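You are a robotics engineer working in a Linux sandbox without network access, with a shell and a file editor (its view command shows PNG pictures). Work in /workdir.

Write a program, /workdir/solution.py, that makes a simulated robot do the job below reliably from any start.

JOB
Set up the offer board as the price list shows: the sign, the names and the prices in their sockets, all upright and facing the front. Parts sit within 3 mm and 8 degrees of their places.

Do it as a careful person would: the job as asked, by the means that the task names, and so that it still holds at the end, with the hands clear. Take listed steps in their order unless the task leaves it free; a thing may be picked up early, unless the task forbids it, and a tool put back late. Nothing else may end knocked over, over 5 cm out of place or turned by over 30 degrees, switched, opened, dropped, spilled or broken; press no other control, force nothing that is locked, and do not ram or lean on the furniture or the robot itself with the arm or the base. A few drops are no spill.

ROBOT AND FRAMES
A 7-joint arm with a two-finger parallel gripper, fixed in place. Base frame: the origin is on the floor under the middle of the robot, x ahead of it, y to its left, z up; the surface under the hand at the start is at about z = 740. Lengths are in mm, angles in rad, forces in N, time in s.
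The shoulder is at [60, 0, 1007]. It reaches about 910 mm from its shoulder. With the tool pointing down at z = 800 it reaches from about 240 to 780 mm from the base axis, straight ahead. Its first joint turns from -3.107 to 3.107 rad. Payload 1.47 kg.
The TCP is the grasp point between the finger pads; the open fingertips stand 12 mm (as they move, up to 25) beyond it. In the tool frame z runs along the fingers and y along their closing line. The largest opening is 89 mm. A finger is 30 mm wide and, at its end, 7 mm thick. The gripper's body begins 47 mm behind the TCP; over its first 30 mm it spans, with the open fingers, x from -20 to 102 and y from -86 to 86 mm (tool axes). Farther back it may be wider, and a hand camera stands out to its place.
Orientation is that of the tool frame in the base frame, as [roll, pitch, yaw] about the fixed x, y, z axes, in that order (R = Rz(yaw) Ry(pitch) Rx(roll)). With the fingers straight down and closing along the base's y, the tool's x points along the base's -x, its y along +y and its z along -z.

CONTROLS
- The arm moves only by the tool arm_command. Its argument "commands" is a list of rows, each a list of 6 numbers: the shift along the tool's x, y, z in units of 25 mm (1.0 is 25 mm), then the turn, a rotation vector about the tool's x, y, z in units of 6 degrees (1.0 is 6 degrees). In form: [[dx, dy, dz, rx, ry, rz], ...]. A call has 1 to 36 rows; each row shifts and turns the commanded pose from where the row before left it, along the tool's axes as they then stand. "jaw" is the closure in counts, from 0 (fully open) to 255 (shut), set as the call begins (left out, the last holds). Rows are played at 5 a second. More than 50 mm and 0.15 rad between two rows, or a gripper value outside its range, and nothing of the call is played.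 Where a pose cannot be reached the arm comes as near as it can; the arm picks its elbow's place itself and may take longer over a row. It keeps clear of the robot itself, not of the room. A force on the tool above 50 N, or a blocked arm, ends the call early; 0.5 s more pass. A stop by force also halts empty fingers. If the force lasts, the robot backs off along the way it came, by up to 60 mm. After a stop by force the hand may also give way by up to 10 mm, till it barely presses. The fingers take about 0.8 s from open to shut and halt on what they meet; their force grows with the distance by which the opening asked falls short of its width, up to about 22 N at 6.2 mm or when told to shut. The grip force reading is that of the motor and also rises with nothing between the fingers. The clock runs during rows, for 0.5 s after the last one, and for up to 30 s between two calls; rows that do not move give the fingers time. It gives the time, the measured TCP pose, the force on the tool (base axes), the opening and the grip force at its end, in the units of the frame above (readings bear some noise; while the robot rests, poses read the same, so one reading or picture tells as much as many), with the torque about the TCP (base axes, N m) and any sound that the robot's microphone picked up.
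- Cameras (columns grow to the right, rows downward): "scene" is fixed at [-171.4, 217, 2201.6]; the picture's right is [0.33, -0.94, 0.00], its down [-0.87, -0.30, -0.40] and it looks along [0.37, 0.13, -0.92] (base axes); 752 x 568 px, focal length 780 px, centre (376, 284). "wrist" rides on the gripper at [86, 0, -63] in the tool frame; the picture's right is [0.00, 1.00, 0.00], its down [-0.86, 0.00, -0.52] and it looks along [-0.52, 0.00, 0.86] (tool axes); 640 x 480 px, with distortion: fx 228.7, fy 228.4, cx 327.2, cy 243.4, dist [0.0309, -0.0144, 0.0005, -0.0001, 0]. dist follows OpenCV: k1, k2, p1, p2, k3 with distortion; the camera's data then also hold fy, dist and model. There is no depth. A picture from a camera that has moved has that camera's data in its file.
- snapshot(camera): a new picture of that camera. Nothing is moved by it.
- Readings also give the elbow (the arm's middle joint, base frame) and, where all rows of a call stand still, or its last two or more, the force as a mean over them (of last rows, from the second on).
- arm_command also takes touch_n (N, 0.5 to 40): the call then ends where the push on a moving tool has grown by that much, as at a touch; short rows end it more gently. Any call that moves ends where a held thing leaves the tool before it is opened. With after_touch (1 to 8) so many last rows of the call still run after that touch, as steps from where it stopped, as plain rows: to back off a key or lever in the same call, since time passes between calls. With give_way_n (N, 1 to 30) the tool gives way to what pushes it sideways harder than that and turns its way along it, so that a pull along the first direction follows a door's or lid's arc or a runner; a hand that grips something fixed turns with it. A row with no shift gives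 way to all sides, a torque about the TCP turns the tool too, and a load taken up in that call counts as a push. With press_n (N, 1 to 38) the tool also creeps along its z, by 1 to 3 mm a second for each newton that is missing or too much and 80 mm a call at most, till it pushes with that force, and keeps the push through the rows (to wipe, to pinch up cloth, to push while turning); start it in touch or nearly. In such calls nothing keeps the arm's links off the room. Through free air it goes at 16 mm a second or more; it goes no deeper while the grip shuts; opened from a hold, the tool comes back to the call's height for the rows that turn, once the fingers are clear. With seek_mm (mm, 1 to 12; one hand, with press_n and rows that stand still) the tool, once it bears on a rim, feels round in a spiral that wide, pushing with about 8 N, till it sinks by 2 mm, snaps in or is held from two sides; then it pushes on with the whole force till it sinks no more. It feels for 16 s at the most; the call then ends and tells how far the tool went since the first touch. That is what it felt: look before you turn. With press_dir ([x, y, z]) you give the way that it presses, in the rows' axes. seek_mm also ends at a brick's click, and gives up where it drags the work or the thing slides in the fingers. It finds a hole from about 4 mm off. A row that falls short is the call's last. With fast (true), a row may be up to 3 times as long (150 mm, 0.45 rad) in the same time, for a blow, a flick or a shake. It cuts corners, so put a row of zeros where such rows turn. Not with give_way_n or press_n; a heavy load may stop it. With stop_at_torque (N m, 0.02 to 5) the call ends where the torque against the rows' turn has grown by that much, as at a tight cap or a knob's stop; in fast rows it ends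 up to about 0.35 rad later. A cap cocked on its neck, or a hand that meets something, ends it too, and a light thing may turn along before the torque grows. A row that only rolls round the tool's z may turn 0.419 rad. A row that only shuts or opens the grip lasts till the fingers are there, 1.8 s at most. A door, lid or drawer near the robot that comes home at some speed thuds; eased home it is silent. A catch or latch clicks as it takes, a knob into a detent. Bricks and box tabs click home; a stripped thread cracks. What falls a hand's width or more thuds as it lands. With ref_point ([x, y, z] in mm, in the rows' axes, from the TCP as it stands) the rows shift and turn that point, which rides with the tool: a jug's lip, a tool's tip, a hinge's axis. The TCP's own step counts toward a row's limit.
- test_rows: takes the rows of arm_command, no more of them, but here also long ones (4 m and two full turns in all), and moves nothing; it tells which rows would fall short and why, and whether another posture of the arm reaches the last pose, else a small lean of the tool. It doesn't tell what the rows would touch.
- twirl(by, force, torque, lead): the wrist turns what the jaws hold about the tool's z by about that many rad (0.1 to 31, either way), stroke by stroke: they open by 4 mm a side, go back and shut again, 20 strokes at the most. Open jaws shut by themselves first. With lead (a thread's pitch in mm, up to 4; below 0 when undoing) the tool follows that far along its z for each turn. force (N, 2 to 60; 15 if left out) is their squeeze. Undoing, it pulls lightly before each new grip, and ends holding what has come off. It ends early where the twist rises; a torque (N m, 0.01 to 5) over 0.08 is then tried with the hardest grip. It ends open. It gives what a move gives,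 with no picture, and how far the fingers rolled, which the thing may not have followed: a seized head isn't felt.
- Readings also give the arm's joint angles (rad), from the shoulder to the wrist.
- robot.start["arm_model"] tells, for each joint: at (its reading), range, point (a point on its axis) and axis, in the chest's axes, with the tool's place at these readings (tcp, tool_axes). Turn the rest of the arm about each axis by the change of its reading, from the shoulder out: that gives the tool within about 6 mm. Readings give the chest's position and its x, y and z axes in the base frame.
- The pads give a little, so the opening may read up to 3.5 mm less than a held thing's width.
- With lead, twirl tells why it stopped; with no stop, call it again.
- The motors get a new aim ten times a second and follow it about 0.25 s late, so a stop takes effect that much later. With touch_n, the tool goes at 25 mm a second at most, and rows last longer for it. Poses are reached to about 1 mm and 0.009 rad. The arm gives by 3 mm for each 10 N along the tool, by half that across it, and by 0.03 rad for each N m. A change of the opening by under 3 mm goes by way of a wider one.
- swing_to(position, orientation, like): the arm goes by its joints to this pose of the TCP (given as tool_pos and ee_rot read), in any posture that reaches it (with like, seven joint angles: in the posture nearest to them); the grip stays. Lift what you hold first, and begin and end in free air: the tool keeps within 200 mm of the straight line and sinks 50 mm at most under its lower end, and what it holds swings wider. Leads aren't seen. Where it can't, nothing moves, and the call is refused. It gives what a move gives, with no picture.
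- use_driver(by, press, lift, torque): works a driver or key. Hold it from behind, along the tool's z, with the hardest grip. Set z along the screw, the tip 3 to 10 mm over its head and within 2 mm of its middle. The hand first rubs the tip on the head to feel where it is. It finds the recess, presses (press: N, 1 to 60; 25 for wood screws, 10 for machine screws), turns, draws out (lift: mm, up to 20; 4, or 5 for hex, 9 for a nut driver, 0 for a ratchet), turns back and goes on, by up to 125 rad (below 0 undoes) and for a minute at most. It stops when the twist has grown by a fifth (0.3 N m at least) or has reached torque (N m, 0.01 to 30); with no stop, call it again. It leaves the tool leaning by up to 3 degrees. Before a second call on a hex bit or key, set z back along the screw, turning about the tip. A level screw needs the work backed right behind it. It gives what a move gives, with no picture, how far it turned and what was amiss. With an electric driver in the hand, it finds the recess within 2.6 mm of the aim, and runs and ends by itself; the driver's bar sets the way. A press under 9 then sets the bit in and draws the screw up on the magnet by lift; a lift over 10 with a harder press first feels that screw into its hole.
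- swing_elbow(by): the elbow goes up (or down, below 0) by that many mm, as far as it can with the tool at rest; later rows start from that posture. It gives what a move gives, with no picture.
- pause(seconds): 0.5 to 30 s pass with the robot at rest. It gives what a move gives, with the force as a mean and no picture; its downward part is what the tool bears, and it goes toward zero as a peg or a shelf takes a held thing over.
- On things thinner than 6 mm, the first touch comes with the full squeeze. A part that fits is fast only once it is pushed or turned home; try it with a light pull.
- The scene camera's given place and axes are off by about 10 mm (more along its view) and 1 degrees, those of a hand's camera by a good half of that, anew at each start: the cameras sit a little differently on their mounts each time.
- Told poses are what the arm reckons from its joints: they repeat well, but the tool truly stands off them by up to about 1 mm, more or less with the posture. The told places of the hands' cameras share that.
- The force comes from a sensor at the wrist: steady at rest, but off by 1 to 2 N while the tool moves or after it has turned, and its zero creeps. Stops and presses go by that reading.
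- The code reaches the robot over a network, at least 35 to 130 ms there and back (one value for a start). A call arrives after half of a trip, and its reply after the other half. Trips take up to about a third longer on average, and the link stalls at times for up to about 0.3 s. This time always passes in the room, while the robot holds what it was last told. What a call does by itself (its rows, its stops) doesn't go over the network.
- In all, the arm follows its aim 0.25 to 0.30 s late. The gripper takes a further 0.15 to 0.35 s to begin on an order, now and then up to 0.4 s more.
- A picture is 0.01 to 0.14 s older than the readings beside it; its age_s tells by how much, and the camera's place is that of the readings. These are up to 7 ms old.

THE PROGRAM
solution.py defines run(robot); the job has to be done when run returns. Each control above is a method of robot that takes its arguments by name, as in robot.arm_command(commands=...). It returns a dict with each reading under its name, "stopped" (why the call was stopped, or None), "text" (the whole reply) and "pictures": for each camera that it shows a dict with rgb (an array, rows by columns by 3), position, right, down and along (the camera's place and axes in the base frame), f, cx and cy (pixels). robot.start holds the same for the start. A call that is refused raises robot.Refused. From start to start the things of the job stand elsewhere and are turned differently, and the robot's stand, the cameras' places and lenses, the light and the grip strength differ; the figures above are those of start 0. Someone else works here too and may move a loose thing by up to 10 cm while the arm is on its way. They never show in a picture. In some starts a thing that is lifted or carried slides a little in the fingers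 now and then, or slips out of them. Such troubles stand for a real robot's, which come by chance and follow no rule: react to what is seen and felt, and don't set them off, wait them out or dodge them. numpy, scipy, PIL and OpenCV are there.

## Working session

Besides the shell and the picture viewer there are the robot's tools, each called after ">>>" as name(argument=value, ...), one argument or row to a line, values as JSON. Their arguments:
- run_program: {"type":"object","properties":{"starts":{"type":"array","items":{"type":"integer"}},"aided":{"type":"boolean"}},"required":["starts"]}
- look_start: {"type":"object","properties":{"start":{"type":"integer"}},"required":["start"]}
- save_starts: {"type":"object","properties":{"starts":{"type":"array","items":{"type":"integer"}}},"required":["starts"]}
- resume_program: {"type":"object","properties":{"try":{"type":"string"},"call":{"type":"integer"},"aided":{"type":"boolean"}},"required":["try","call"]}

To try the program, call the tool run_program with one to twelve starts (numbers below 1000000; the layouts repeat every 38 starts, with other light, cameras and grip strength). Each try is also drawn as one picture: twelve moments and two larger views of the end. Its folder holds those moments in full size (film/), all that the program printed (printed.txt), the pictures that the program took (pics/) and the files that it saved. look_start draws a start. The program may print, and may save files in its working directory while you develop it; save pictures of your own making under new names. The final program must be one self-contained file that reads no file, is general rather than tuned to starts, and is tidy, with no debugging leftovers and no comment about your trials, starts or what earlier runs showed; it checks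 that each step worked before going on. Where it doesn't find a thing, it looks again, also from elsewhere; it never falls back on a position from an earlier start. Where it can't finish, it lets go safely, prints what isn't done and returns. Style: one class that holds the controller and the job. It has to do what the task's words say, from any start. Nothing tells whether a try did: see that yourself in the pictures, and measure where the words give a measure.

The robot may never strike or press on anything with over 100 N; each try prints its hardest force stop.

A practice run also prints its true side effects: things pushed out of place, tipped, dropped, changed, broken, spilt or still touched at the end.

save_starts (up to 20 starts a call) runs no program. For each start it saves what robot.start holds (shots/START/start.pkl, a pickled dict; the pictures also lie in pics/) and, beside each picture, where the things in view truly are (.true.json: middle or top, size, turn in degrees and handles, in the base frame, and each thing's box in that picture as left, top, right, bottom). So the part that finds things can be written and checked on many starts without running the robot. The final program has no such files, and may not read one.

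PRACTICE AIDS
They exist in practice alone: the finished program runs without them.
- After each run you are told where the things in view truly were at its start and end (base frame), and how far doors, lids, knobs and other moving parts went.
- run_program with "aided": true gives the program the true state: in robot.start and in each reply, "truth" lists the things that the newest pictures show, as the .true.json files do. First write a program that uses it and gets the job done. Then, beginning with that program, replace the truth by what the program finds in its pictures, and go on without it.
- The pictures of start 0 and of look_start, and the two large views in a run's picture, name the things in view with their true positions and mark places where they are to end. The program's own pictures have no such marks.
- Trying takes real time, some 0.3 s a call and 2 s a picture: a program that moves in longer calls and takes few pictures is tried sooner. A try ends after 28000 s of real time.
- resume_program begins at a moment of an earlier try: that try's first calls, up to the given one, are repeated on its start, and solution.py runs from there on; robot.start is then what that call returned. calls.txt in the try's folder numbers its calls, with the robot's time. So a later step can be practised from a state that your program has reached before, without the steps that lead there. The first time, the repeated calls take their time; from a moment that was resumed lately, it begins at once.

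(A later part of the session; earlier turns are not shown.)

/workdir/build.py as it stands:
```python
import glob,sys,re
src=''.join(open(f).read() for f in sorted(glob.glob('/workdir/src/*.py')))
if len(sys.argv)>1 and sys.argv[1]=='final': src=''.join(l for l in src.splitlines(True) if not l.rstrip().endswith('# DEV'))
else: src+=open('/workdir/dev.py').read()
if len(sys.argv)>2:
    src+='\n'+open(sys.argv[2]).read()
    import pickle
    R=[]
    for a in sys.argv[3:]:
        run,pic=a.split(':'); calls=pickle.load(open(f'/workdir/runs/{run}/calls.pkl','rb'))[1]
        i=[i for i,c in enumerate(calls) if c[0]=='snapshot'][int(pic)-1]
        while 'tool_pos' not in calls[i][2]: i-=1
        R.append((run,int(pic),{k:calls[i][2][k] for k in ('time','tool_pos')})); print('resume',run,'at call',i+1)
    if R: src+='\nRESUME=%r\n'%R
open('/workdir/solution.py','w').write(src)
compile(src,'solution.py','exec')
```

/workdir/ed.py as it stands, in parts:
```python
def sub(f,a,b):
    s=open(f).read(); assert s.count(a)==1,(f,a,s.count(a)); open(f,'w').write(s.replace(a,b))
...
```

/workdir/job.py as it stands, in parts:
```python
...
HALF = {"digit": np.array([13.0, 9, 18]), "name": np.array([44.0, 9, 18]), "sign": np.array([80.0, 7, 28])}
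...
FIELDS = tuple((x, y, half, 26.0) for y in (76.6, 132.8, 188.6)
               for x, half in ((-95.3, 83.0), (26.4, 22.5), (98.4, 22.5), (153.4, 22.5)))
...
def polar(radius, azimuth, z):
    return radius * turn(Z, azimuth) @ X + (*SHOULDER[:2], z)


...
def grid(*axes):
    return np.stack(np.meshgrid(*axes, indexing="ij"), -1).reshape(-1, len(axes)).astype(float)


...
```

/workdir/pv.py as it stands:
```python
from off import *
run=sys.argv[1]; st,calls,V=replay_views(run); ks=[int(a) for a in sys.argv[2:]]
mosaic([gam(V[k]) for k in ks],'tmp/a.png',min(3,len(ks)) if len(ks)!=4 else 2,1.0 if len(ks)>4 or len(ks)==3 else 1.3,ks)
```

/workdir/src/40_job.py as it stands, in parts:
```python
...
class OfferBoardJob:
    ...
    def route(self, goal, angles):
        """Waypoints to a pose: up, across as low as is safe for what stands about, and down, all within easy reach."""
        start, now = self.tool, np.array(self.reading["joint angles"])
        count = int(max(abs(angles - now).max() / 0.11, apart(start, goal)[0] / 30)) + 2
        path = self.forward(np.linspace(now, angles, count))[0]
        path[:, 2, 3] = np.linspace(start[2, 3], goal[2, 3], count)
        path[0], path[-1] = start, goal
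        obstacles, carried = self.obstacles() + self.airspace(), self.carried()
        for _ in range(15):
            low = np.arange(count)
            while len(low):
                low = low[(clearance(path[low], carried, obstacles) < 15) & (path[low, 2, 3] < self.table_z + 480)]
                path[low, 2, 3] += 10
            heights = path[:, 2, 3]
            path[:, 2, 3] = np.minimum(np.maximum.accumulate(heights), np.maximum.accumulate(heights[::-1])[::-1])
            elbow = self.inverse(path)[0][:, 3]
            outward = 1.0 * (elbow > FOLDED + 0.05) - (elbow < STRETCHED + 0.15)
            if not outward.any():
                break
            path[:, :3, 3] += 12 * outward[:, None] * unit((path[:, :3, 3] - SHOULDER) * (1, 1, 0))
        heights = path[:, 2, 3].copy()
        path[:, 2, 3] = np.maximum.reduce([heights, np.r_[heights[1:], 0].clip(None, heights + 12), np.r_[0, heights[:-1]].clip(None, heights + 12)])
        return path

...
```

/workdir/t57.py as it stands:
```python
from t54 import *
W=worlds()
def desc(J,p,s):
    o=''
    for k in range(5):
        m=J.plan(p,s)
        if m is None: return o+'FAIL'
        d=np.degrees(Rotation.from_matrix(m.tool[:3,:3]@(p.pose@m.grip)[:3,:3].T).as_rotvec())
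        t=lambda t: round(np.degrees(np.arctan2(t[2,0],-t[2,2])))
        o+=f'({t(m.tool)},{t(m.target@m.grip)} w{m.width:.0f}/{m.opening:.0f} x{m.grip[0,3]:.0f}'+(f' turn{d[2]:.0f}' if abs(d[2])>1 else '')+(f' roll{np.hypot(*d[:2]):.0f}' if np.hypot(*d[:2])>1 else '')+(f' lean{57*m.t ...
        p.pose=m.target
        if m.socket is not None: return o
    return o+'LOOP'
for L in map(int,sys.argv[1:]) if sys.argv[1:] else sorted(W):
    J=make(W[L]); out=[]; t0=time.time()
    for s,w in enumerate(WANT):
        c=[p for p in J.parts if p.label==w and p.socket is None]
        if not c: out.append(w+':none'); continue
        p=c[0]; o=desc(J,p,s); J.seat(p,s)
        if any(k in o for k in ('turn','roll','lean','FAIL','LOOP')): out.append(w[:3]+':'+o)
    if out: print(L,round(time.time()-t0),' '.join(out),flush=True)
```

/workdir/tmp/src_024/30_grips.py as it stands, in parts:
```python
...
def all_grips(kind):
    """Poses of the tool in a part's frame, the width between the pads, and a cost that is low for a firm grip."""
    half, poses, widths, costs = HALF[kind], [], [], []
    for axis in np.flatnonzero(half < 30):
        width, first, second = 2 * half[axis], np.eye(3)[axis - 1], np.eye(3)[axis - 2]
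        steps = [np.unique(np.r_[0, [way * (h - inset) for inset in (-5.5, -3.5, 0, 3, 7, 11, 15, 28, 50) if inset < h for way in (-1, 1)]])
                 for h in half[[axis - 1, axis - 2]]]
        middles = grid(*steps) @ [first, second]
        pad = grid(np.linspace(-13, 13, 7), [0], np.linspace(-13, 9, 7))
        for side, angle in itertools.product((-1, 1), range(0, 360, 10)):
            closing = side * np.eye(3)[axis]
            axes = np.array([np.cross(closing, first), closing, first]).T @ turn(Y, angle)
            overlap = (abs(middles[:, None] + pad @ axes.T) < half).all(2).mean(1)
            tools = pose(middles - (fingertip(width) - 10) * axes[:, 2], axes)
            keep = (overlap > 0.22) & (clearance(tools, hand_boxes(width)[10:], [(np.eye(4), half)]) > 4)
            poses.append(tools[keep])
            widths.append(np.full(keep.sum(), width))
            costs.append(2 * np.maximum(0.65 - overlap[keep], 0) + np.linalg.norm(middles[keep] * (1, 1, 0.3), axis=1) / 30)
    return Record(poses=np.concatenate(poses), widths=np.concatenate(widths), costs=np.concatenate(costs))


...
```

```bash
cd /workdir && cut -c1-200 src/02_glyphs.py; cat src/22_board.py src/24_parts.py src/26_furn.py
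```

```text
# The lettering as bitmaps: rows, columns and the packed bits.
GLYPHS = {
    "0": (24, 16, "2fz>TANW7~d_H_Wcpms4_#gNm_#gNm_#gNm_#gNmcpi8jd_F#WKl~r~5AXxP"),
    "1": (24, 16, "1Hcc!Kfr&$f579w1Hc2o1Hc2o1Hc2|1Hc2o1Hc2o1Hc2o1HcF1FaH1k|Nnpf"),
    "2": (24, 16, "2jCz0Km33Gd_H&|03QG!06qXd0Db`c0r&&(2jCBY9{@f8egJ*||NQ^||NlS!"),
    "3": (24, 16, "2jCz0Km33Gd_HhK03HB706qYG1NZ~@1N;E|06qX803UE4_#ga!fBrxGANU8r"),
    "4": (24, 18, "02}}hfCu0M_yPU^e}F&W9{2~I1IK~k;COgE9uEhHgW=))|NsC0|Nr^;`~V&R2Y>;<0B`"),
    "5": (24, 16, "Km33EfBb*=cmQ|+cmVhS|KR`l|NQ^{cs>9h03QG!03QG!_#XUzfBb*=AMgjj"),
    "6": (24, 16, "1K<z%AN)W3K0JH~cmQ|+_yGU-|NQ^{{(kr$_#gNmcprEld>%eNKl~s35AXxP"),
    "7": (24, 16, "fBgUc|Nnpg0Db^I06YME0C)iS0Pq3u1K<PT2fzow2fz=24}cGV4}cE<4*&)L"),
    "8": (24, 16, "2jCz0Km2}vd_H&{cpi8jd_F(?Km0%ZKm2??cpms4_#gNm_#b>efBrxGANU90"),
    "9": (24, 16, "2jCz0Klp$Ad_MRd_#XHl_#gNm_&<DqfB!%K5B~rk03HAyI6i!QfBZlAAMgjj"),
    "SOY SAUCE": (14, 111, "AAo!e4gmZCfM6hg2mJqo{v135{s)1;;r}1~|BwDWa1Z<sgTcrCKlgw<967)o06zzVo(ymg0B{^XfH(kt4+l5^;1"
        "7V{IDP<p0PY+Q@BzRN;lOZw0Dl9FI3M5x{|EPg;P3!Hhd6LQzz6;T{{g_@00$5F;D3M)00I63fxrL<Kk>ll02~2>-VOtR3?6v%!_N;m2"
        "mc@Z2LK=a;N$-f{(tBEAMg$UKl6dZ{15p5<M0oF2ml{|00ZC$z<+="),
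    "OYSTER SAUCE": (14, 144, "4}bsxzyJUMH~<fT0000E01O}DgOC6JAM^hJKfrJp7(d7UfAPbg`2IhG|A2qMcsLk;=lpPZ_Z|Q|909|?cmVh"
        "~Jn+W=a5#P*02mwr!N7O`_&6Nk2LRwWeh&Z`909|?egOD59pDFm;5a-7;20m{|A0S${5T!p2mIhTJOTI^AA|n@58?he9pDG};5ZlncsL"
        "vZ{{R8w{x}`r2LNz*7yvvt90A7w0O$WaJm3cac<>kqJUko&!+;?7k32Z=#{fU@7$5jJALoOBf9C@q_<!gAAHWz7@E9Nc0f0Zk01xm#$N"
        "m5S004jh000004*&oFfDQlv"),
    "SUGAR": (14, 68, "AA<n_@Bx5-2mEk2f51Es{&D96j~)Zy@csaBIN)G@4hQfD1DpT{;NW+Fa5=yLW)25GhXb4d4lwZG{BSwL@Z%5s0p|mp9"
        "}oEVfCg|mz;XYM9N=Svjt3k#;Li>`aPaei&JKUU{s;az9N=;I55OOT0K@_"),
    "VINEGAR": (14, 86, "z%vX4Kj3}<a3AA=&Ui8Zhx`NJ|LzAl;KzVGcn^ce+&JgM901^8J`M+P<DZOh2LJ)wI2_{+elfrt00wa2bBsCM$Nq2"
        "tIK%&raOXQ8@x$=r5BwQ}ocwSH1H=A2@O}<)@xUAhANb+G_&LYN05}|QbAyAx=MNqL`0;_x4i5ty9DniujsrLx00000e}V7-06-u"),
    "SPECIAL OFFER": (16, 87, "00000000000001Z@bTh2U=I&G`SJ1d=j?dEA3pu_^Y`};-1&fiapQ;Q4(=KG^8oJQhY!vT+%xm$0o~({AC4"
        "cqVCT#OyXT%i9zJ}*-<St?&%S;fc=3a~Fb?iKeEb~2!#93l9o#VC`MZOLe*VBaxM9Qd_XiLC{lI^4!-wbY51;${z<l9{kI#r79(H%Y`N"
        "Id9h5#NI00#hJ00$8O0000000000000"),
}


# ---------------------------------------------------------------- how the things look

def board_edge_table():
    """Rows of (point, direction, way outward, role, socket or -1, height of its step)."""
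    rows = []
    for index, (kind, x, y, top, depth) in enumerate(SOCKETS):
        half = HALF[kind] + PLAY
        for axis, side in itertools.product((0, 1), (-1, 1)):
            outward, along = side * np.eye(3)[axis], np.eye(3)[1 - axis]
            for place in np.linspace(-1, 1, int(half[1 - axis] / 5) + 2) * (half[1 - axis] - 4):
                for role, z in ((0, top - depth), (1, top - CHAMFER)):
                    rows.append([*((x, y, z) + outward * half[axis] + along * place), *along, *outward, role, index, top])
    for front, back, top in STEPS:
        for side, y in itertools.product((-1, 1), np.arange(front + 6, back - 4, 6)):
            rows.append([side * BOARD_HALF_WIDTH, y, top, *Y, *(side * X), 2, -1, top])
            rows.append([side * BOARD_HALF_WIDTH, y, 0, *Y, *(side * X), 3, -1, 0])
    for side, (_, _, top), x in [(-1, STEPS[0], x) for x in range(-120, 121, 10)] + [(1, STEPS[3], x) for x in range(-120, 121, 10)]:
        rows.append([x, side * STEPS[3][1], top, *X, *(side * Y), 2, -1, top])
        rows.append([x, side * STEPS[3][1], 0, *X, *(side * Y), 3, -1, 0])
    return np.array(rows)


BOARD_EDGES = board_edge_table()


def board_edges(view, board, hiders):
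    """The edges of the pale socket floors, as the socket walls cut them off, and the board's outline."""
    points, along, outward = BOARD_EDGES[:, :3], BOARD_EDGES[:, 3:6], BOARD_EDGES[:, 6:9]
    role, socket, top = BOARD_EDGES[:, 9], BOARD_EDGES[:, 10].astype(int), BOARD_EDGES[:, 11]
    eye = view.pose[:3, 3]
    way = apply(np.linalg.inv(board), eye) - points
    keep = np.where((role == 0) | (role == 2), -1, 1) * np.sum(way * outward, 1) > 2
    middles = np.array([(x, y, rim - depth) for _, x, y, rim, depth in SOCKETS])[socket]
    halves = np.array([HALF[s[0]][:2] + PLAY for s in SOCKETS])[socket]
    other = points + way * ((np.where(role == 0, top, middles[:, 2]) - points[:, 2]) / way[:, 2])[:, None]
    keep &= (role > 1) | (abs(other - middles)[:, :2] < halves).all(1)
    above = apply(board, points + way * ((top + 4 - points[:, 2]) / way[:, 2])[:, None])
    keep &= (role == 3) | ~screened(above, eye, board_boxes(board), 2)
    world = apply(board, points)
    keep &= in_sight(view, world) & ~screened(world, eye, hiders, 3)
    return placed_edges(board, points, along, outward, np.where(role < 2, -1, 1), keep)


def board_pattern(filled):
    """Points that are pale, dark and just off the board, with the given sockets filled."""
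    pale, dark = [], []
    for index, (kind, x, y, top, depth) in enumerate(SOCKETS):
        z = top - depth + 2 * HALF[kind][2] if index in filled else top - 4
        pale += [(x + dx, y, z) for dx in np.linspace(-1, 1, int(HALF[kind][0] / 9) + 1) * (HALF[kind][0] - 9)]
    for front, _, top in STEPS[:3]:
        dark += [(x, front + 20, top) for x in (-125, -22, -8, 30, 46, 84, 124)]
        dark += [(x, front + dy, top) for x in range(-120, 121, 40) for dy in (3, 38)]
    dark += [(x, 87, STEPS[3][2]) for x in (-120, -105, -90, 90, 105, 120)]
    off = [(side * (BOARD_HALF_WIDTH + 8), (front + back) / 2, top) for front, back, top in STEPS for side in (-1, 1)]
    off += [(x, side * 109, STEPS[3 if side > 0 else 0][2]) for x in range(-120, 121, 40) for side in (-1, 1)]
    return [np.array(group, float) for group in (pale, dark, off)]


def board_score(pale, dark, off):
    """Each holds the share in sight and the sums of brightness and of its square."""
    means = [g[..., 1] / (g[..., 0] + 1e-3) for g in (pale, dark, off)]
    spread = sum(g[..., 2] / (g[..., 0] + 1e-3) - m ** 2 for g, m in zip((pale, dark), means))
    contrast = np.minimum(means[0] - means[1], 0.8) + 0.5 * np.minimum(means[2] - means[1], 0.6)
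    return contrast / np.sqrt(abs(spread) + 0.05) * ramp(np.minimum(pale[..., 0], dark[..., 0]), 0.3, 0.9)


def new_part(kind, frame):
    """What is known of a part. It is propped if it does not rest flat on the table or in a tray."""
    return Record(kind=kind, pose=frame, label=None, votes=np.zeros((4, len(LABELS[kind]))), score=0.0, distance=np.inf,
                  looks=0, propped=False, stuck=False, socket=None)


def part_edge_table(half):
    """Rows of (point, direction, normals of the two faces that meet there)."""
    rows = []
    for axis, first, second in itertools.product(range(3), (-1, 1), (-1, 1)):
        along, normals = np.eye(3)[axis], np.eye(3)[[axis - 1, axis - 2]] * [[first], [second]]
        for place in np.linspace(-1, 1, int(np.sqrt(half[axis]) * 1.4) + 1) * (half[axis] - 2.5):
            rows.append([along * place + normals.sum(0) * (half - ROUNDING), along, *normals])
    return np.array(rows)


PART_EDGES = {kind: part_edge_table(half) for kind, half in HALF.items()}
PLAIN_CHANNELS = {"digit": (0, 2), "name": (0, 1, 2), "sign": (0, 1, 2)}


def part_edges(view, frame, kind, hiders):
    """A part's edges in sight. The white top of a name is brighter than all round it."""
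    points, along, normals = PART_EDGES[kind][:, 0], PART_EDGES[kind][:, 1], PART_EDGES[kind][:, 2:]
    eye, world = view.pose[:3, 3], apply(frame, points)
    facing = np.einsum("nij,nj->ni", normals, unit((eye - world) @ frame[:3, :3]))
    keep = (facing.max(1) > 0.03) & in_sight(view, world) & ~screened(world + 6 * unit(eye - world), eye, hiders, 1.5)
    rise = normals @ frame[2, :3]
    on_top = (rise.max(1) > 0.9) & (kind == "name")
    outward = np.where(on_top[:, None], normals[np.arange(len(points)), rise.argmin(1)], normals.sum(1))
    return placed_edges(frame, points, along, outward, -1 * on_top, keep)


def outline_scores(view, image, kind, axes, middles):
    """How well a part fits the image at each of some nearby middles: its colour (first channel) should
    end at its outline, and its top should be brighter (second channel) than all round it."""
    points, along, normals = (PART_EDGES[kind][:, k] @ axes.T for k in (0, 1, slice(2, 4)))
    way = view.pose[:3, 3] - middles.mean(0)
    facing = np.einsum("nij,nj->ni", normals, way - points)
    rim, top = facing[:, 0] * facing[:, 1] < 0, normals[..., 2].max(1) > normals[..., 2].max() - 0.01
    across = unit(np.cross(along, way - points)) * max(2.0, np.linalg.norm(way) / 130)
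    outward = np.where(top[:, None], normals.sum(1) * (1, 1, 0), normals.sum(1))
    across *= np.sign(np.sum(across * outward, 1))[:, None]
    inside, outside = (sample(image, project(view, middles[:, None] + (points + side * across)[rim | top])) for side in (-1, 1))
    rim, top = rim[rim | top], top[rim | top]
    colour = (inside[:, rim, 0].mean(1) + inside[:, top, 0].mean(1)) / 2 - outside[:, rim, 0].mean(1)
    return 0.6 * colour + np.clip(inside - outside, -0.4, 0.4)[:, top, 1].mean(1)


def search_part(view, image, kind, pixels, ground):
    """The likeliest pose for each way of resting, of a part whose middle shows at one of the pixels."""
    found = []
    for rest in (UPRIGHT, FLAT, ON_END):
        height = ground + abs(rest[2]) @ HALF[kind]
        cells = np.unique(np.round(on_level(view, pixels, height)[:, :2] / 3), axis=0) * 3
        middles = np.c_[cells, np.full(len(cells), height)][::1 + len(cells) // 600]
        step = 120 / (abs(rest[0]) @ HALF[kind]) ** 0.9
        turns = turn(Z, np.arange(0, 180, step)) @ rest
        scores = np.array([outline_scores(view, image, kind, axes, middles) for axes in turns])
        i, j = np.unravel_index(scores.argmax(), scores.shape)
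        found.append(pose(middles[j], turns[i]))
    return found


def silhouette_scores(frames, kind, views, images):
    """For poses of a part, the images' sum over its silhouettes, as a share of their usual area."""
    half, total = HALF[kind], 0
    counts = np.ceil(np.sqrt(half) * 1.1).astype(int)
    for view, image in zip(views, images):
        way = np.einsum("nij,ni->nj", frames[:, :3, :3], unit(view.pose[:3, 3] - frames[:, :3, 3]))
        for axis in range(3):
            face = grid(*([1] if k == axis else (np.arange(n) + 0.5) * 2 / n - 1 for k, n in enumerate(counts))) * half
            points = frames[:, None, :3, 3] + (face * np.sign(way)[:, None]) @ np.swapaxes(frames[:, :3, :3], 1, 2)
            total = total + sample(image, project(view, points)).mean(1) * abs(way[:, axis]) / half[axis]
    return total / (len(views) * np.sum(0.5 / half))


def search_silhouettes(kind, views, images, middle):
    """Poses near a point, turned any way, whose silhouettes best fill the images' positive parts."""
    chance = np.random.default_rng(0)
    spread = 8 + HALF[kind][0] / 5
    frames = pose(middle + chance.normal(0, spread, (20000, 3)), Rotation.from_quat(chance.normal(size=(20000, 4))).as_matrix())
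    frames = frames[np.argsort(-silhouette_scores(frames, kind, views, images))[:60]]
    levers = np.sqrt(np.sum(HALF[kind] ** 2) - HALF[kind] ** 2)
    for size in np.geomspace(5, 0.8, 10):
        steps = chance.normal(0, size, (60 * 60, 6)) * (np.arange(60 * 60) % 60 > 0)[:, None]
        tries = np.repeat(frames, 60, 0) @ pose(steps[:, :3], Rotation.from_rotvec(1.5 * steps[:, 3:] / levers).as_matrix())
        scores = silhouette_scores(tries, kind, views, images).reshape(60, 60)
        frames = tries[np.arange(60) * 60 + scores.argmax(1)]
    found = []
    for frame in frames[np.argsort(-scores.max(1))]:
        if all(differences(frame @ np.array(FLIPS), other).min() > 8 for other in found):
            found.append(frame)
    return found[:12]


def face_points(face, half_width, half_height, spacing=0.5):
    """A table of points on a face, laid out as it is read."""
    columns, rows = (np.arange(spacing / 2 - half, half, spacing) for half in (half_width, half_height))
    return apply(face, np.stack(np.meshgrid(columns, -rows, [0.0]), -1)[:, :, 0])


@functools.lru_cache(None)
def artwork(label, layout, half_width, half_height):
    """The print of a face at two cells to the mm."""
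    rows, columns, packed = GLYPHS[label]
    bits = np.unpackbits(np.frombuffer(base64.b85decode(packed), np.uint8))[:rows * columns].reshape(rows, columns)
    width, height, rise, bar = layout
    x, y, _ = np.moveaxis(face_points(np.eye(4), half_width, half_height), 2, 0)
    scale = max(columns / width, rows / height)
    art = sample(bits, np.dstack([x * scale + (columns - 1) / 2, (rise - y) * scale + (rows - 1) / 2]))
    if bar:
        art[(abs(x) < bar[0] / 2) & (abs(y - bar[2]) < bar[1] / 2)] = bar[3]
    return art


def ink(view, points, kind):
    """How much print there is at a table of points on one face."""
    red, green, _ = np.moveaxis(sample(view.rgb, project(view, points), cv2.INTER_CUBIC) + 4, 2, 0)
    if kind == "name":
        green = green / cv2.GaussianBlur(np.percentile(green, 85, axis=0)[None], (0, 0), 10)
        return 1 - green / np.percentile(green, 85, axis=1)[:, None]
    return green / red if kind == "sign" else 1 - green / red


def fineness(view, face):
    """Pixels per mm of a face's width and of its height, or below 0 if it is turned away."""
    middle, right, up = project(view, apply(face, [(0, 0, 0), X, Y]))
    right, up = right - middle, up - middle
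    return (right[1] * up[0] - right[0] * up[1]) / (np.linalg.norm([up, right], axis=1) + 1e-9)


def read_face(view, face, half_width, half_height, kind, place, hiders=()):
    """For each label of the kind, the evidence that the face bears it rather than nothing."""
    layout, votes = LAYOUTS.get((kind, place)), np.zeros(len(LABELS[kind]))
    fine, corners = fineness(view, face), apply(face, grid((-0.8, 0, 0.8), (-0.8, 0, 0.8), [1]) * (half_width, half_height, 2))
    if layout is None or not in_sight(view, corners).all() or screened(corners, view.pose[:3, 3], hiders).any():
        return votes
    weight = ramp(fine[1] * layout[1], 4, 11) * ramp(fine[0], 0.15, 0.35)
    if weight == 0:
        return votes
    border = 4 if kind != "digit" or place == "list" else 2
    seen = ink(view, face_points(face, half_width, half_height)[border:-border, border:-border], kind)
    seen = cv2.GaussianBlur(np.float32(seen), (0, 0), 0.8)
    for index, label in enumerate(LABELS[kind]):
        blur = np.hypot(1.5 / fine, 0.8)
        art = cv2.GaussianBlur(artwork(label, layout, half_width, half_height), (0, 0), sigmaX=blur[0], sigmaY=blur[1])
        shared = cv2.matchTemplate(art, seen, cv2.TM_CCOEFF).max() / seen.size
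        spread = art[border:-border, border:-border].var()
        gain = np.clip(shared / spread, 0.12, 1.2)
        misfit = max(seen.var() - 2 * gain * shared + gain ** 2 * spread, 0)
        votes[index] = weight * np.log((seen.var() + 4e-4) / (misfit + 4e-4))
    return votes


def read_part(view, frame, kind, hiders):
    """The evidence for each label (columns) and for each way that the part may be flipped (rows)."""
    x, y, z = HALF[kind]
    return np.array([read_face(view, frame @ flip @ pose(z * Z), x, y, kind, "top", hiders) +
                     read_face(view, frame @ flip @ pose(-y * Y, FLAT), x, PRINTED, kind, "front", hiders) for flip in FLIPS])


def held_edges(view, frame, kind, fingers):
    """The edges of a part in the fingers."""
    points, along, normals = PART_EDGES[kind][:, 0], PART_EDGES[kind][:, 1], PART_EDGES[kind][:, 2:]
    eye, world = view.pose[:3, 3], apply(frame, points)
    facing = np.einsum("nij,nj->ni", normals, unit((eye - world) @ frame[:3, :3]))
    keep = (facing.max(1) > 0.03) & in_sight(view, world) & ~screened(world, eye, fingers)
    return placed_edges(frame, points, along, normals.sum(1), np.zeros(len(points)), keep)


def table_layers(views, maps_of, hiders):
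    """A function that sums, over the views, whether a point is in sight and the values of some maps there."""
    images = [np.dstack([np.ones(view.valid.shape), *maps_of(view)]).astype(np.float32)
              * (view.valid & ~cover(view, hiders, 4))[..., None] for view in views]
    return lambda points: sum(sample(image, project(view, points)) for view, image in zip(views, images))


def mean_of(group, channel):
    """A map's mean under a group of points, drawn to 0 where few of them are in sight."""
    return group[..., channel] / (group[..., 0] + 0.15)


def find_level(layers, groups, score, middle, reach, yaw_range):
    """A coarse and a fine sweep. Gives the score and the pose."""
    _, x, y, yaw = sweep(layers, groups, score, middle, reach, 10, range(0, yaw_range, 6))
    best, x, y, yaw = sweep(layers, groups, score, (x, y, middle[2]), 20, 2.5, yaw + np.arange(-8, 8.1, 1))
    return best, level_pose(x, y, middle[2], yaw)


def find_tray(views, colour, middle, hiders):
    half_x, half_y = TRAYS[colour]
    layers = table_layers(views, lambda view: [getattr(view.maps, colour), view.maps.wood], hiders)
    groups = [np.concatenate([outline(half_x + way * gap, half_y + way * gap, 8, 30) for gap in (3, 14)]) for way in (-1, 1)]
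    score, frame = find_level(layers, groups, lambda inner, outer: mean_of(inner, 1) - mean_of(outer, 1)
                              + (mean_of(outer, 2) - mean_of(inner, 2)) / 2, middle, 550, 180)
    return Record(pose=frame, half=(half_x, half_y)) if score > 0.55 else None


def find_basket(views, middle, hiders):
    half_x, half_y, height = BASKET
    layers = table_layers(views, lambda view: [np.maximum(view.maps.red, view.maps.blue), view.maps.grey, view.maps.wood], hiders)
    groups = [grid(np.linspace(-100, 100, 5), np.linspace(-160, 160, 7), [height]),
              outline(half_x - 5, half_y - 5, height, 30), outline(half_x + 25, half_y + 25, height, 30)]
    score, frame = find_level(layers, groups, lambda inner, rim, outer: mean_of(inner, 1) + mean_of(rim, 2) - mean_of(rim, 3)
                              + (mean_of(outer, 3) - mean_of(outer, 2)) / 2, middle, 750, 180)
    if score < 0.7:
        return None
    layers = table_layers(views, lambda view: [np.clip(view.maps.light, -0.5, 0.6) * view.maps.grey + view.maps.grey / 2], hiders)
    groups = [outline(half_x + gap, half_y + gap, height, 15) for gap in (-2, -10, 6)]
    _, x, y, yaw = sweep(layers, groups, lambda rim, inner, outer: 2 * mean_of(rim, 1) - mean_of(inner, 1) - mean_of(outer, 1),
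                         frame[:3, 3], 30, 2, heading(frame[:3, 0]) + np.arange(-8, 8.1, 1))
    return level_pose(x, y, middle[2], yaw)


SHEET = pose(3.5 * Z, turn(X, 90 - SHEET_LEAN))


def sheet_edges(view, stand):
    """The edges of the list's pale fields on their dark ground, and the ground's own."""
    rows = []
    for x, y, half_x, half_y, sign in [(x, 132.7, half, 82.1, -1) for x, _, half, _ in FIELDS[:4]] + [(0, 154.2, 190, 108.2, 1)]:
        for point in outline(half_x, half_y, 0, 20):
            outward = np.sign(point) * (abs(point) == (half_x, half_y, 1))
            rows.append([*(point + (x, y, 0)), *np.cross(Z, outward), *outward, sign])
    rows = np.array(rows)
    keep = in_sight(view, apply(stand @ SHEET, rows[:, :3])) & ((rows[:, 7] == 0) | (rows[:, 1] > 60))
    return placed_edges(stand @ SHEET, rows[:, :3], rows[:, 3:6], rows[:, 6:9], rows[:, 9], keep)


def find_list(views, middle, hiders):
    """The pose of the foot of the price list, or None. Its print is yellow and red, with pale and dark round it."""
    layers = table_layers(views, lambda view: [view.maps.yellow, view.maps.red, ramp(view.maps.light, -0.8, -0.25)], hiders)
    rows = [y for _, y, _, _ in FIELDS[::4]]
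    groups = [np.r_[grid([x + dx for x, _, _, _ in FIELDS[1:4] for dx in (-10, 10)], rows, [0]), grid(range(-100, 101, 50), [238], [0])],
              np.r_[grid(range(-160, -20, 30), rows, [0]), grid(range(-180, 181, 60), (15, 280), [0])],
              np.r_[grid((-4, 55, 68, 183), rows, [0]), grid((-170, -140, 140, 170), [238], [0])]]

    def score(printed, pale, dark):
        coloured = sum(mean_of(group, 1) + mean_of(group, 2) for group in (pale, dark))
        return 2 * np.sqrt(mean_of(printed, 1) * mean_of(printed, 2)) + mean_of(pale, 3) - mean_of(dark, 3) - coloured

    best, stand = find_level(layers, [apply(SHEET, group) for group in groups], score, middle, 750, 360)
    if best < 1.25:
        return None
    return fit_pose(stand, views, [shade(view) for view in views], sheet_edges, (10, 10, 3, 0.01, 0.005, 0.05), (4, 3, 2, 1.5))[0]


def read_list(views, stand):
    """The label of each field of the list, or None where the views leave it in doubt."""
    labels = []
    for (x, y, half_x, half_y), socket in zip(FIELDS, SOCKETS):
        kind = socket[0]
        votes = sum(read_face(view, stand @ SHEET @ pose((x, y, 0)), half_x, half_y, kind, "list") for view in views)
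        second, best = np.sort(votes)[-2:]
        labels.append(LABELS[kind][votes.argmax()] if best > 0.5 and best - second > 0.3 else None)
    return labels
```

```bash
cd /workdir && python pv.py 025_start77 4 5 && python build.py final && python -m pyflakes solution.py; grep -c "" solution.py; grep -n "DEV\|self.log\|traceback\|pickle\|open(" solution.py; awk 'length>140' solution.py | wc -l
```

```text
1964
1
python3.13: No module named pyflakes
```

View /workdir/tmp/a.png

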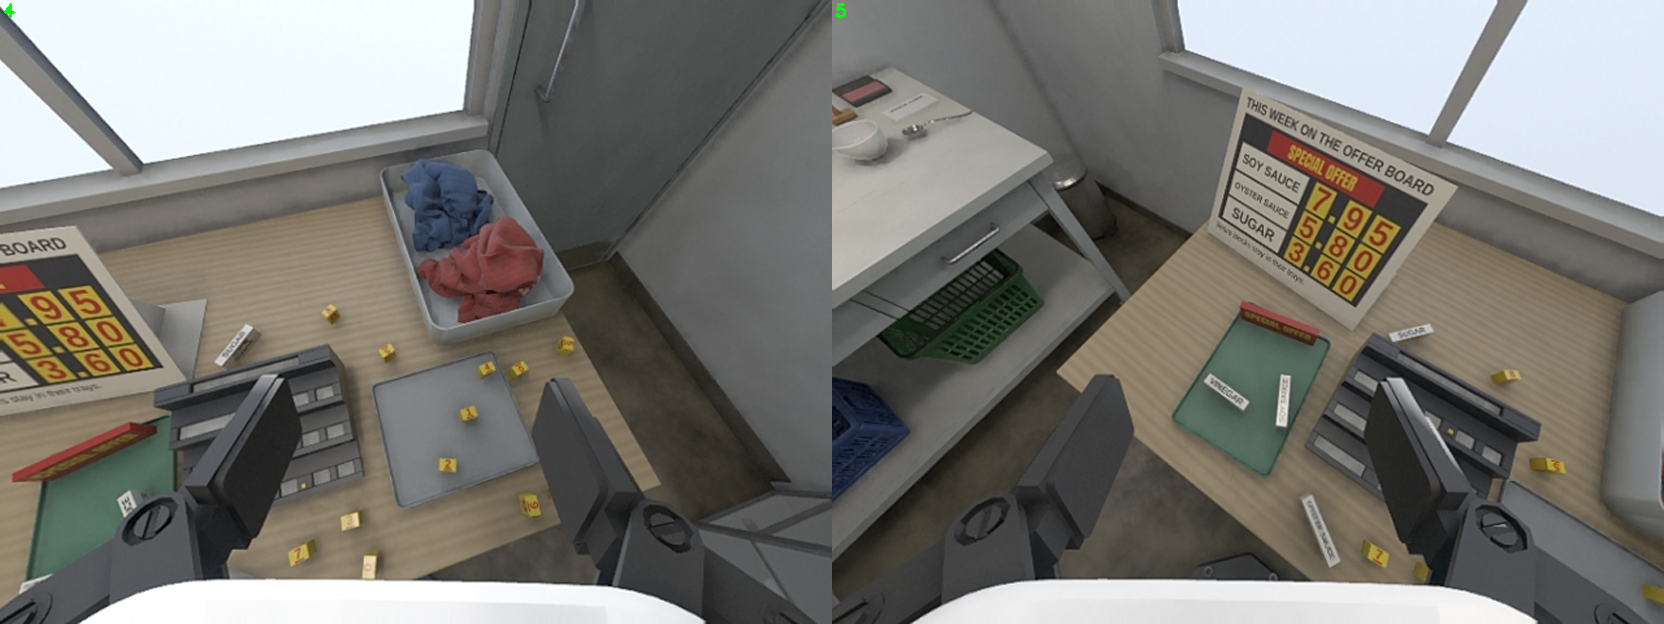

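```bash
cd /workdir && cat > unused.py <<'E'
import ast,collections
src=open('solution.py').read(); t=ast.parse(src)
loads=collections.Counter()
for n in ast.walk(t):
    if isinstance(n,ast.Name) and isinstance(n.ctx,ast.Load): loads[n.id]+=1
    if isinstance(n,ast.Attribute) and isinstance(n.ctx,ast.Load): loads[n.attr]+=1
for n in ast.walk(t):
    if isinstance(n,(ast.FunctionDef,ast.ClassDef)) and not loads[n.name]: print('unused def',n.name)
    if isinstance(n,ast.Attribute) and isinstance(n.ctx,ast.Store) and not loads[n.attr]: print('unused attr',n.attr,n.lineno)
    if isinstance(n,ast.keyword) and isinstance(n.value,ast.AST): pass
    if isinstance(n,(ast.Import,ast.ImportFrom)):
        for a in n.names:
            if not loads[(a.asname or a.name).split('.')[0]]: print('unused import',a.name)
for n in t.body:
    if isinstance(n,ast.Assign):
        for x in ast.walk(n):
            if isinstance(x,ast.Name) and isinstance(x.ctx,ast.Store) and not loads[x.id]: print('unused const',x.id)
for f in ast.walk(t):
    if isinstance(f,ast.FunctionDef):
        L={x.id for x in ast.walk(f) if isinstance(x,ast.Name) and isinstance(x.ctx,ast.Load)}
        for x in ast.walk(f):
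            if isinstance(x,ast.Name) and isinstance(x.ctx,ast.Store) and x.id not in L and x.id!='_': print('unused local',f.name,x.id)
            if isinstance(x,ast.arg) and x.arg not in L and x.arg not in('_','self'): print('unused arg',f.name,x.arg)
for i,l in enumerate(src.splitlines(),1):
    if len(l)>135: print('long',i,len(l))
E
python unused.py; cat ver.py; cat chk.py
```

```text
unused def __init__
unused attr name 284
unused const _
unused const _
long 724 137
long 757 140
long 912 149
long 1557 136
"""aided runs: worst error of the parts in their sockets, from the truth of the last pictures"""
import sys,glob,pickle,numpy as np
N=dict(zip('0123456789','zero one two three four five six seven eight nine'.split()))
W=['SUGAR','3','6','0','OYSTER SAUCE','5','8','0','SOY SAUCE','7','9','5']
S=[(x,-81+58*k,767+32*k) for k in range(3) for x in (-74,12,64,104)]+[(0,87,874)]
names=['number %s block'%N[w] if w in N else w.lower()+' name block' for w in W]+['offer sign']
for run in sorted(glob.glob('/workdir/runs/%s_start*'%sys.argv[1])):
    st,calls=pickle.load(open(run+'/calls.pkl','rb'))
    T=[r['truth'] for n,k,r in calls if n=='snapshot' and r.get('truth')][::-1][:8]
    b=next(t for x in T for t in x if t['name']=='offer board'); a=np.radians(b['yaw']); bad=[]; worst=[0,0]
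    for n,(x,y,z) in zip(names,S):
        p=np.array([b['centre'][0]+x*np.cos(a)-y*np.sin(a),b['centre'][1]+x*np.sin(a)+y*np.cos(a),z])
        t=next((t for x in T for t in x if t['name']==n and np.linalg.norm(t['centre']-p)<25),None)
        if t is None: bad.append(n+' unseen'); continue
        e=[np.linalg.norm(t['centre']-p),max(abs((t['yaw']-b['yaw']+180)%360-180),t.get('tilt',0))]; worst=np.maximum(worst,e)
        if e[0]>2.6 or e[1]>5: bad.append((n,np.round(e,1)))
    log=open(run+'/log.txt').read()
    print(run.split('/')[-1],'BAD %s'%bad if bad else 'ok',np.round(worst,1),{k:c for k in ('MISHAP','probed','UNTANGLE','LOOSEN','PUSH','pinpoint','examine','UNSEEN','SHORT','board searched','move [') if (c:=log.count(k))})
"""final state per run folder, from the newest truth of every thing (aided runs)"""
import sys,glob,pickle,numpy as np
for run in sorted(glob.glob('/workdir/runs/%s_start*'%sys.argv[1])):
    st,calls=pickle.load(open(run+'/calls.pkl','rb')); last={}
    T=[r['truth'] for n,k,r in calls if n=='snapshot' and r.get('truth')]
    bad=[]
    for t in T[-1]+T[-2]:
        if ('block' in t['name'] or 'sign' in t['name']) and t.get('tilt',0)>2: bad.append((t['name'],t['tilt']))
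    log=open(run+'/log.txt').read()
    print(run.split('/')[-1],'tilted',bad,{k:log.count(k) for k in ('MISHAP','probed','UNTANGLE','LOOSEN','PUSH','pinpoint','examine','UNSEEN','STOPPED','SHORT','SOUND','move [')})
```

```bash
cd /workdir && for l in 724 757 912 1557; do sed -n ${l}p solution.py; done
```

```text
    groups = [np.r_[grid([x + dx for x, _, _, _ in FIELDS[1:4] for dx in (-10, 10)], rows, [0]), grid(range(-100, 101, 50), [238], [0])],
        steps = [np.unique(np.r_[0, [way * (h - inset) for inset in (-5.5, -3.5, 0, 3, 7, 11, 15, 28, 50) if inset < h for way in (-1, 1)]])
        path[:, 2, 3] = np.maximum.reduce([heights, np.r_[heights[1:], 0].clip(None, heights + 12), np.r_[0, heights[:-1]].clip(None, heights + 12)])
        spots = np.concatenate([polar(radius, np.arange(-80, 110, 1500 / radius), self.table_z + 11) for radius in range(320, 621, 25)])
```

```bash
cd /workdir && cat > e_.py <<'E'
from ed import *
sub('src/26_furn.py','''    groups = [np.r_[grid([x + dx for x, _, _, _ in FIELDS[1:4] for dx in (-10, 10)], rows, [0]), grid(range(-100, 101, 50), [238], [0])],
''','''    tiles = [x + dx for x, _, _, _ in FIELDS[1:4] for dx in (-10, 10)]
    groups = [np.r_[grid(tiles, rows, [0]), grid(range(-100, 101, 50), [238], [0])],
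''')
sub('src/30_grips.py','''        steps = [np.unique(np.r_[0, [way * (h - inset) for inset in (-5.5, -3.5, 0, 3, 7, 11, 15, 28, 50) if inset < h for way in (-1, 1)]])
                 for h in half[[axis - 1, axis - 2]]]
''','''        steps = [np.unique(np.r_[0, h - insets[insets < h], insets[insets < h] - h]) for h in half[[axis - 1, axis - 2]]]
''')
sub('src/30_grips.py','''    half, poses, widths, costs = HALF[kind], [], [], []
''','''    half, poses, widths, costs = HALF[kind], [], [], []
    insets = np.array([-5.5, -3.5, 0, 3, 7, 11, 15, 28, 50])
''')
sub(J,'''        heights = path[:, 2, 3].copy()
        path[:, 2, 3] = np.maximum.reduce([heights, np.r_[heights[1:], 0].clip(None, heights + 12), np.r_[0, heights[:-1]].clip(None, heights + 12)])
''','''        heights = path[:, 2, 3]
        neighbours = np.maximum(np.r_[heights[1:], 0], np.r_[0, heights[:-1]])
        path[:, 2, 3] = neighbours.clip(heights, heights + 12)
''')
sub(J,'''        spots = np.concatenate([polar(radius, np.arange(-80, 110, 1500 / radius), self.table_z + 11) for radius in range(320, 621, 25)])
''','''        spots = np.concatenate([polar(radius, np.arange(-80, 110, 1500 / radius), self.table_z + 11)
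                                for radius in range(320, 621, 25)])
''')
E
python e_.py && python build.py final && python unused.py && python build.py && python t57.py 1 12 19 33 0 27 && python -c "
print({s:s%38 for s in (114,115,120,124,126,128,133,136,141,147)})"
```

```text
unused def __init__
unused attr name 284
unused const _
unused const _
1 16 SUG:(10,10 w18/55 x47 roll24)(0,0 w18/36 x0)
12 12 SUG:(10,10 w18/55 x-26 roll24)(0,0 w18/36 x-0) SPE:(20,20 w14/32 x5 lean0.3)
19 15 SUG:(-40,-40 w18/59 x47 turn-28)(-10,-10 w18/36 x3)
33 7 OYS:(0,0 w18/44 x16 roll12)(0,0 w18/36 x-0)
0 7 SUG:(0,0 w18/44 x0 roll12)(0,0 w18/36 x0)
27 9 3:(20,20 w26/53 x0 roll12)(0,0 w18/36 x0)
{114: 0, 115: 1, 120: 6, 124: 10, 126: 12, 128: 14, 133: 19, 136: 22, 141: 27, 147: 33}
```

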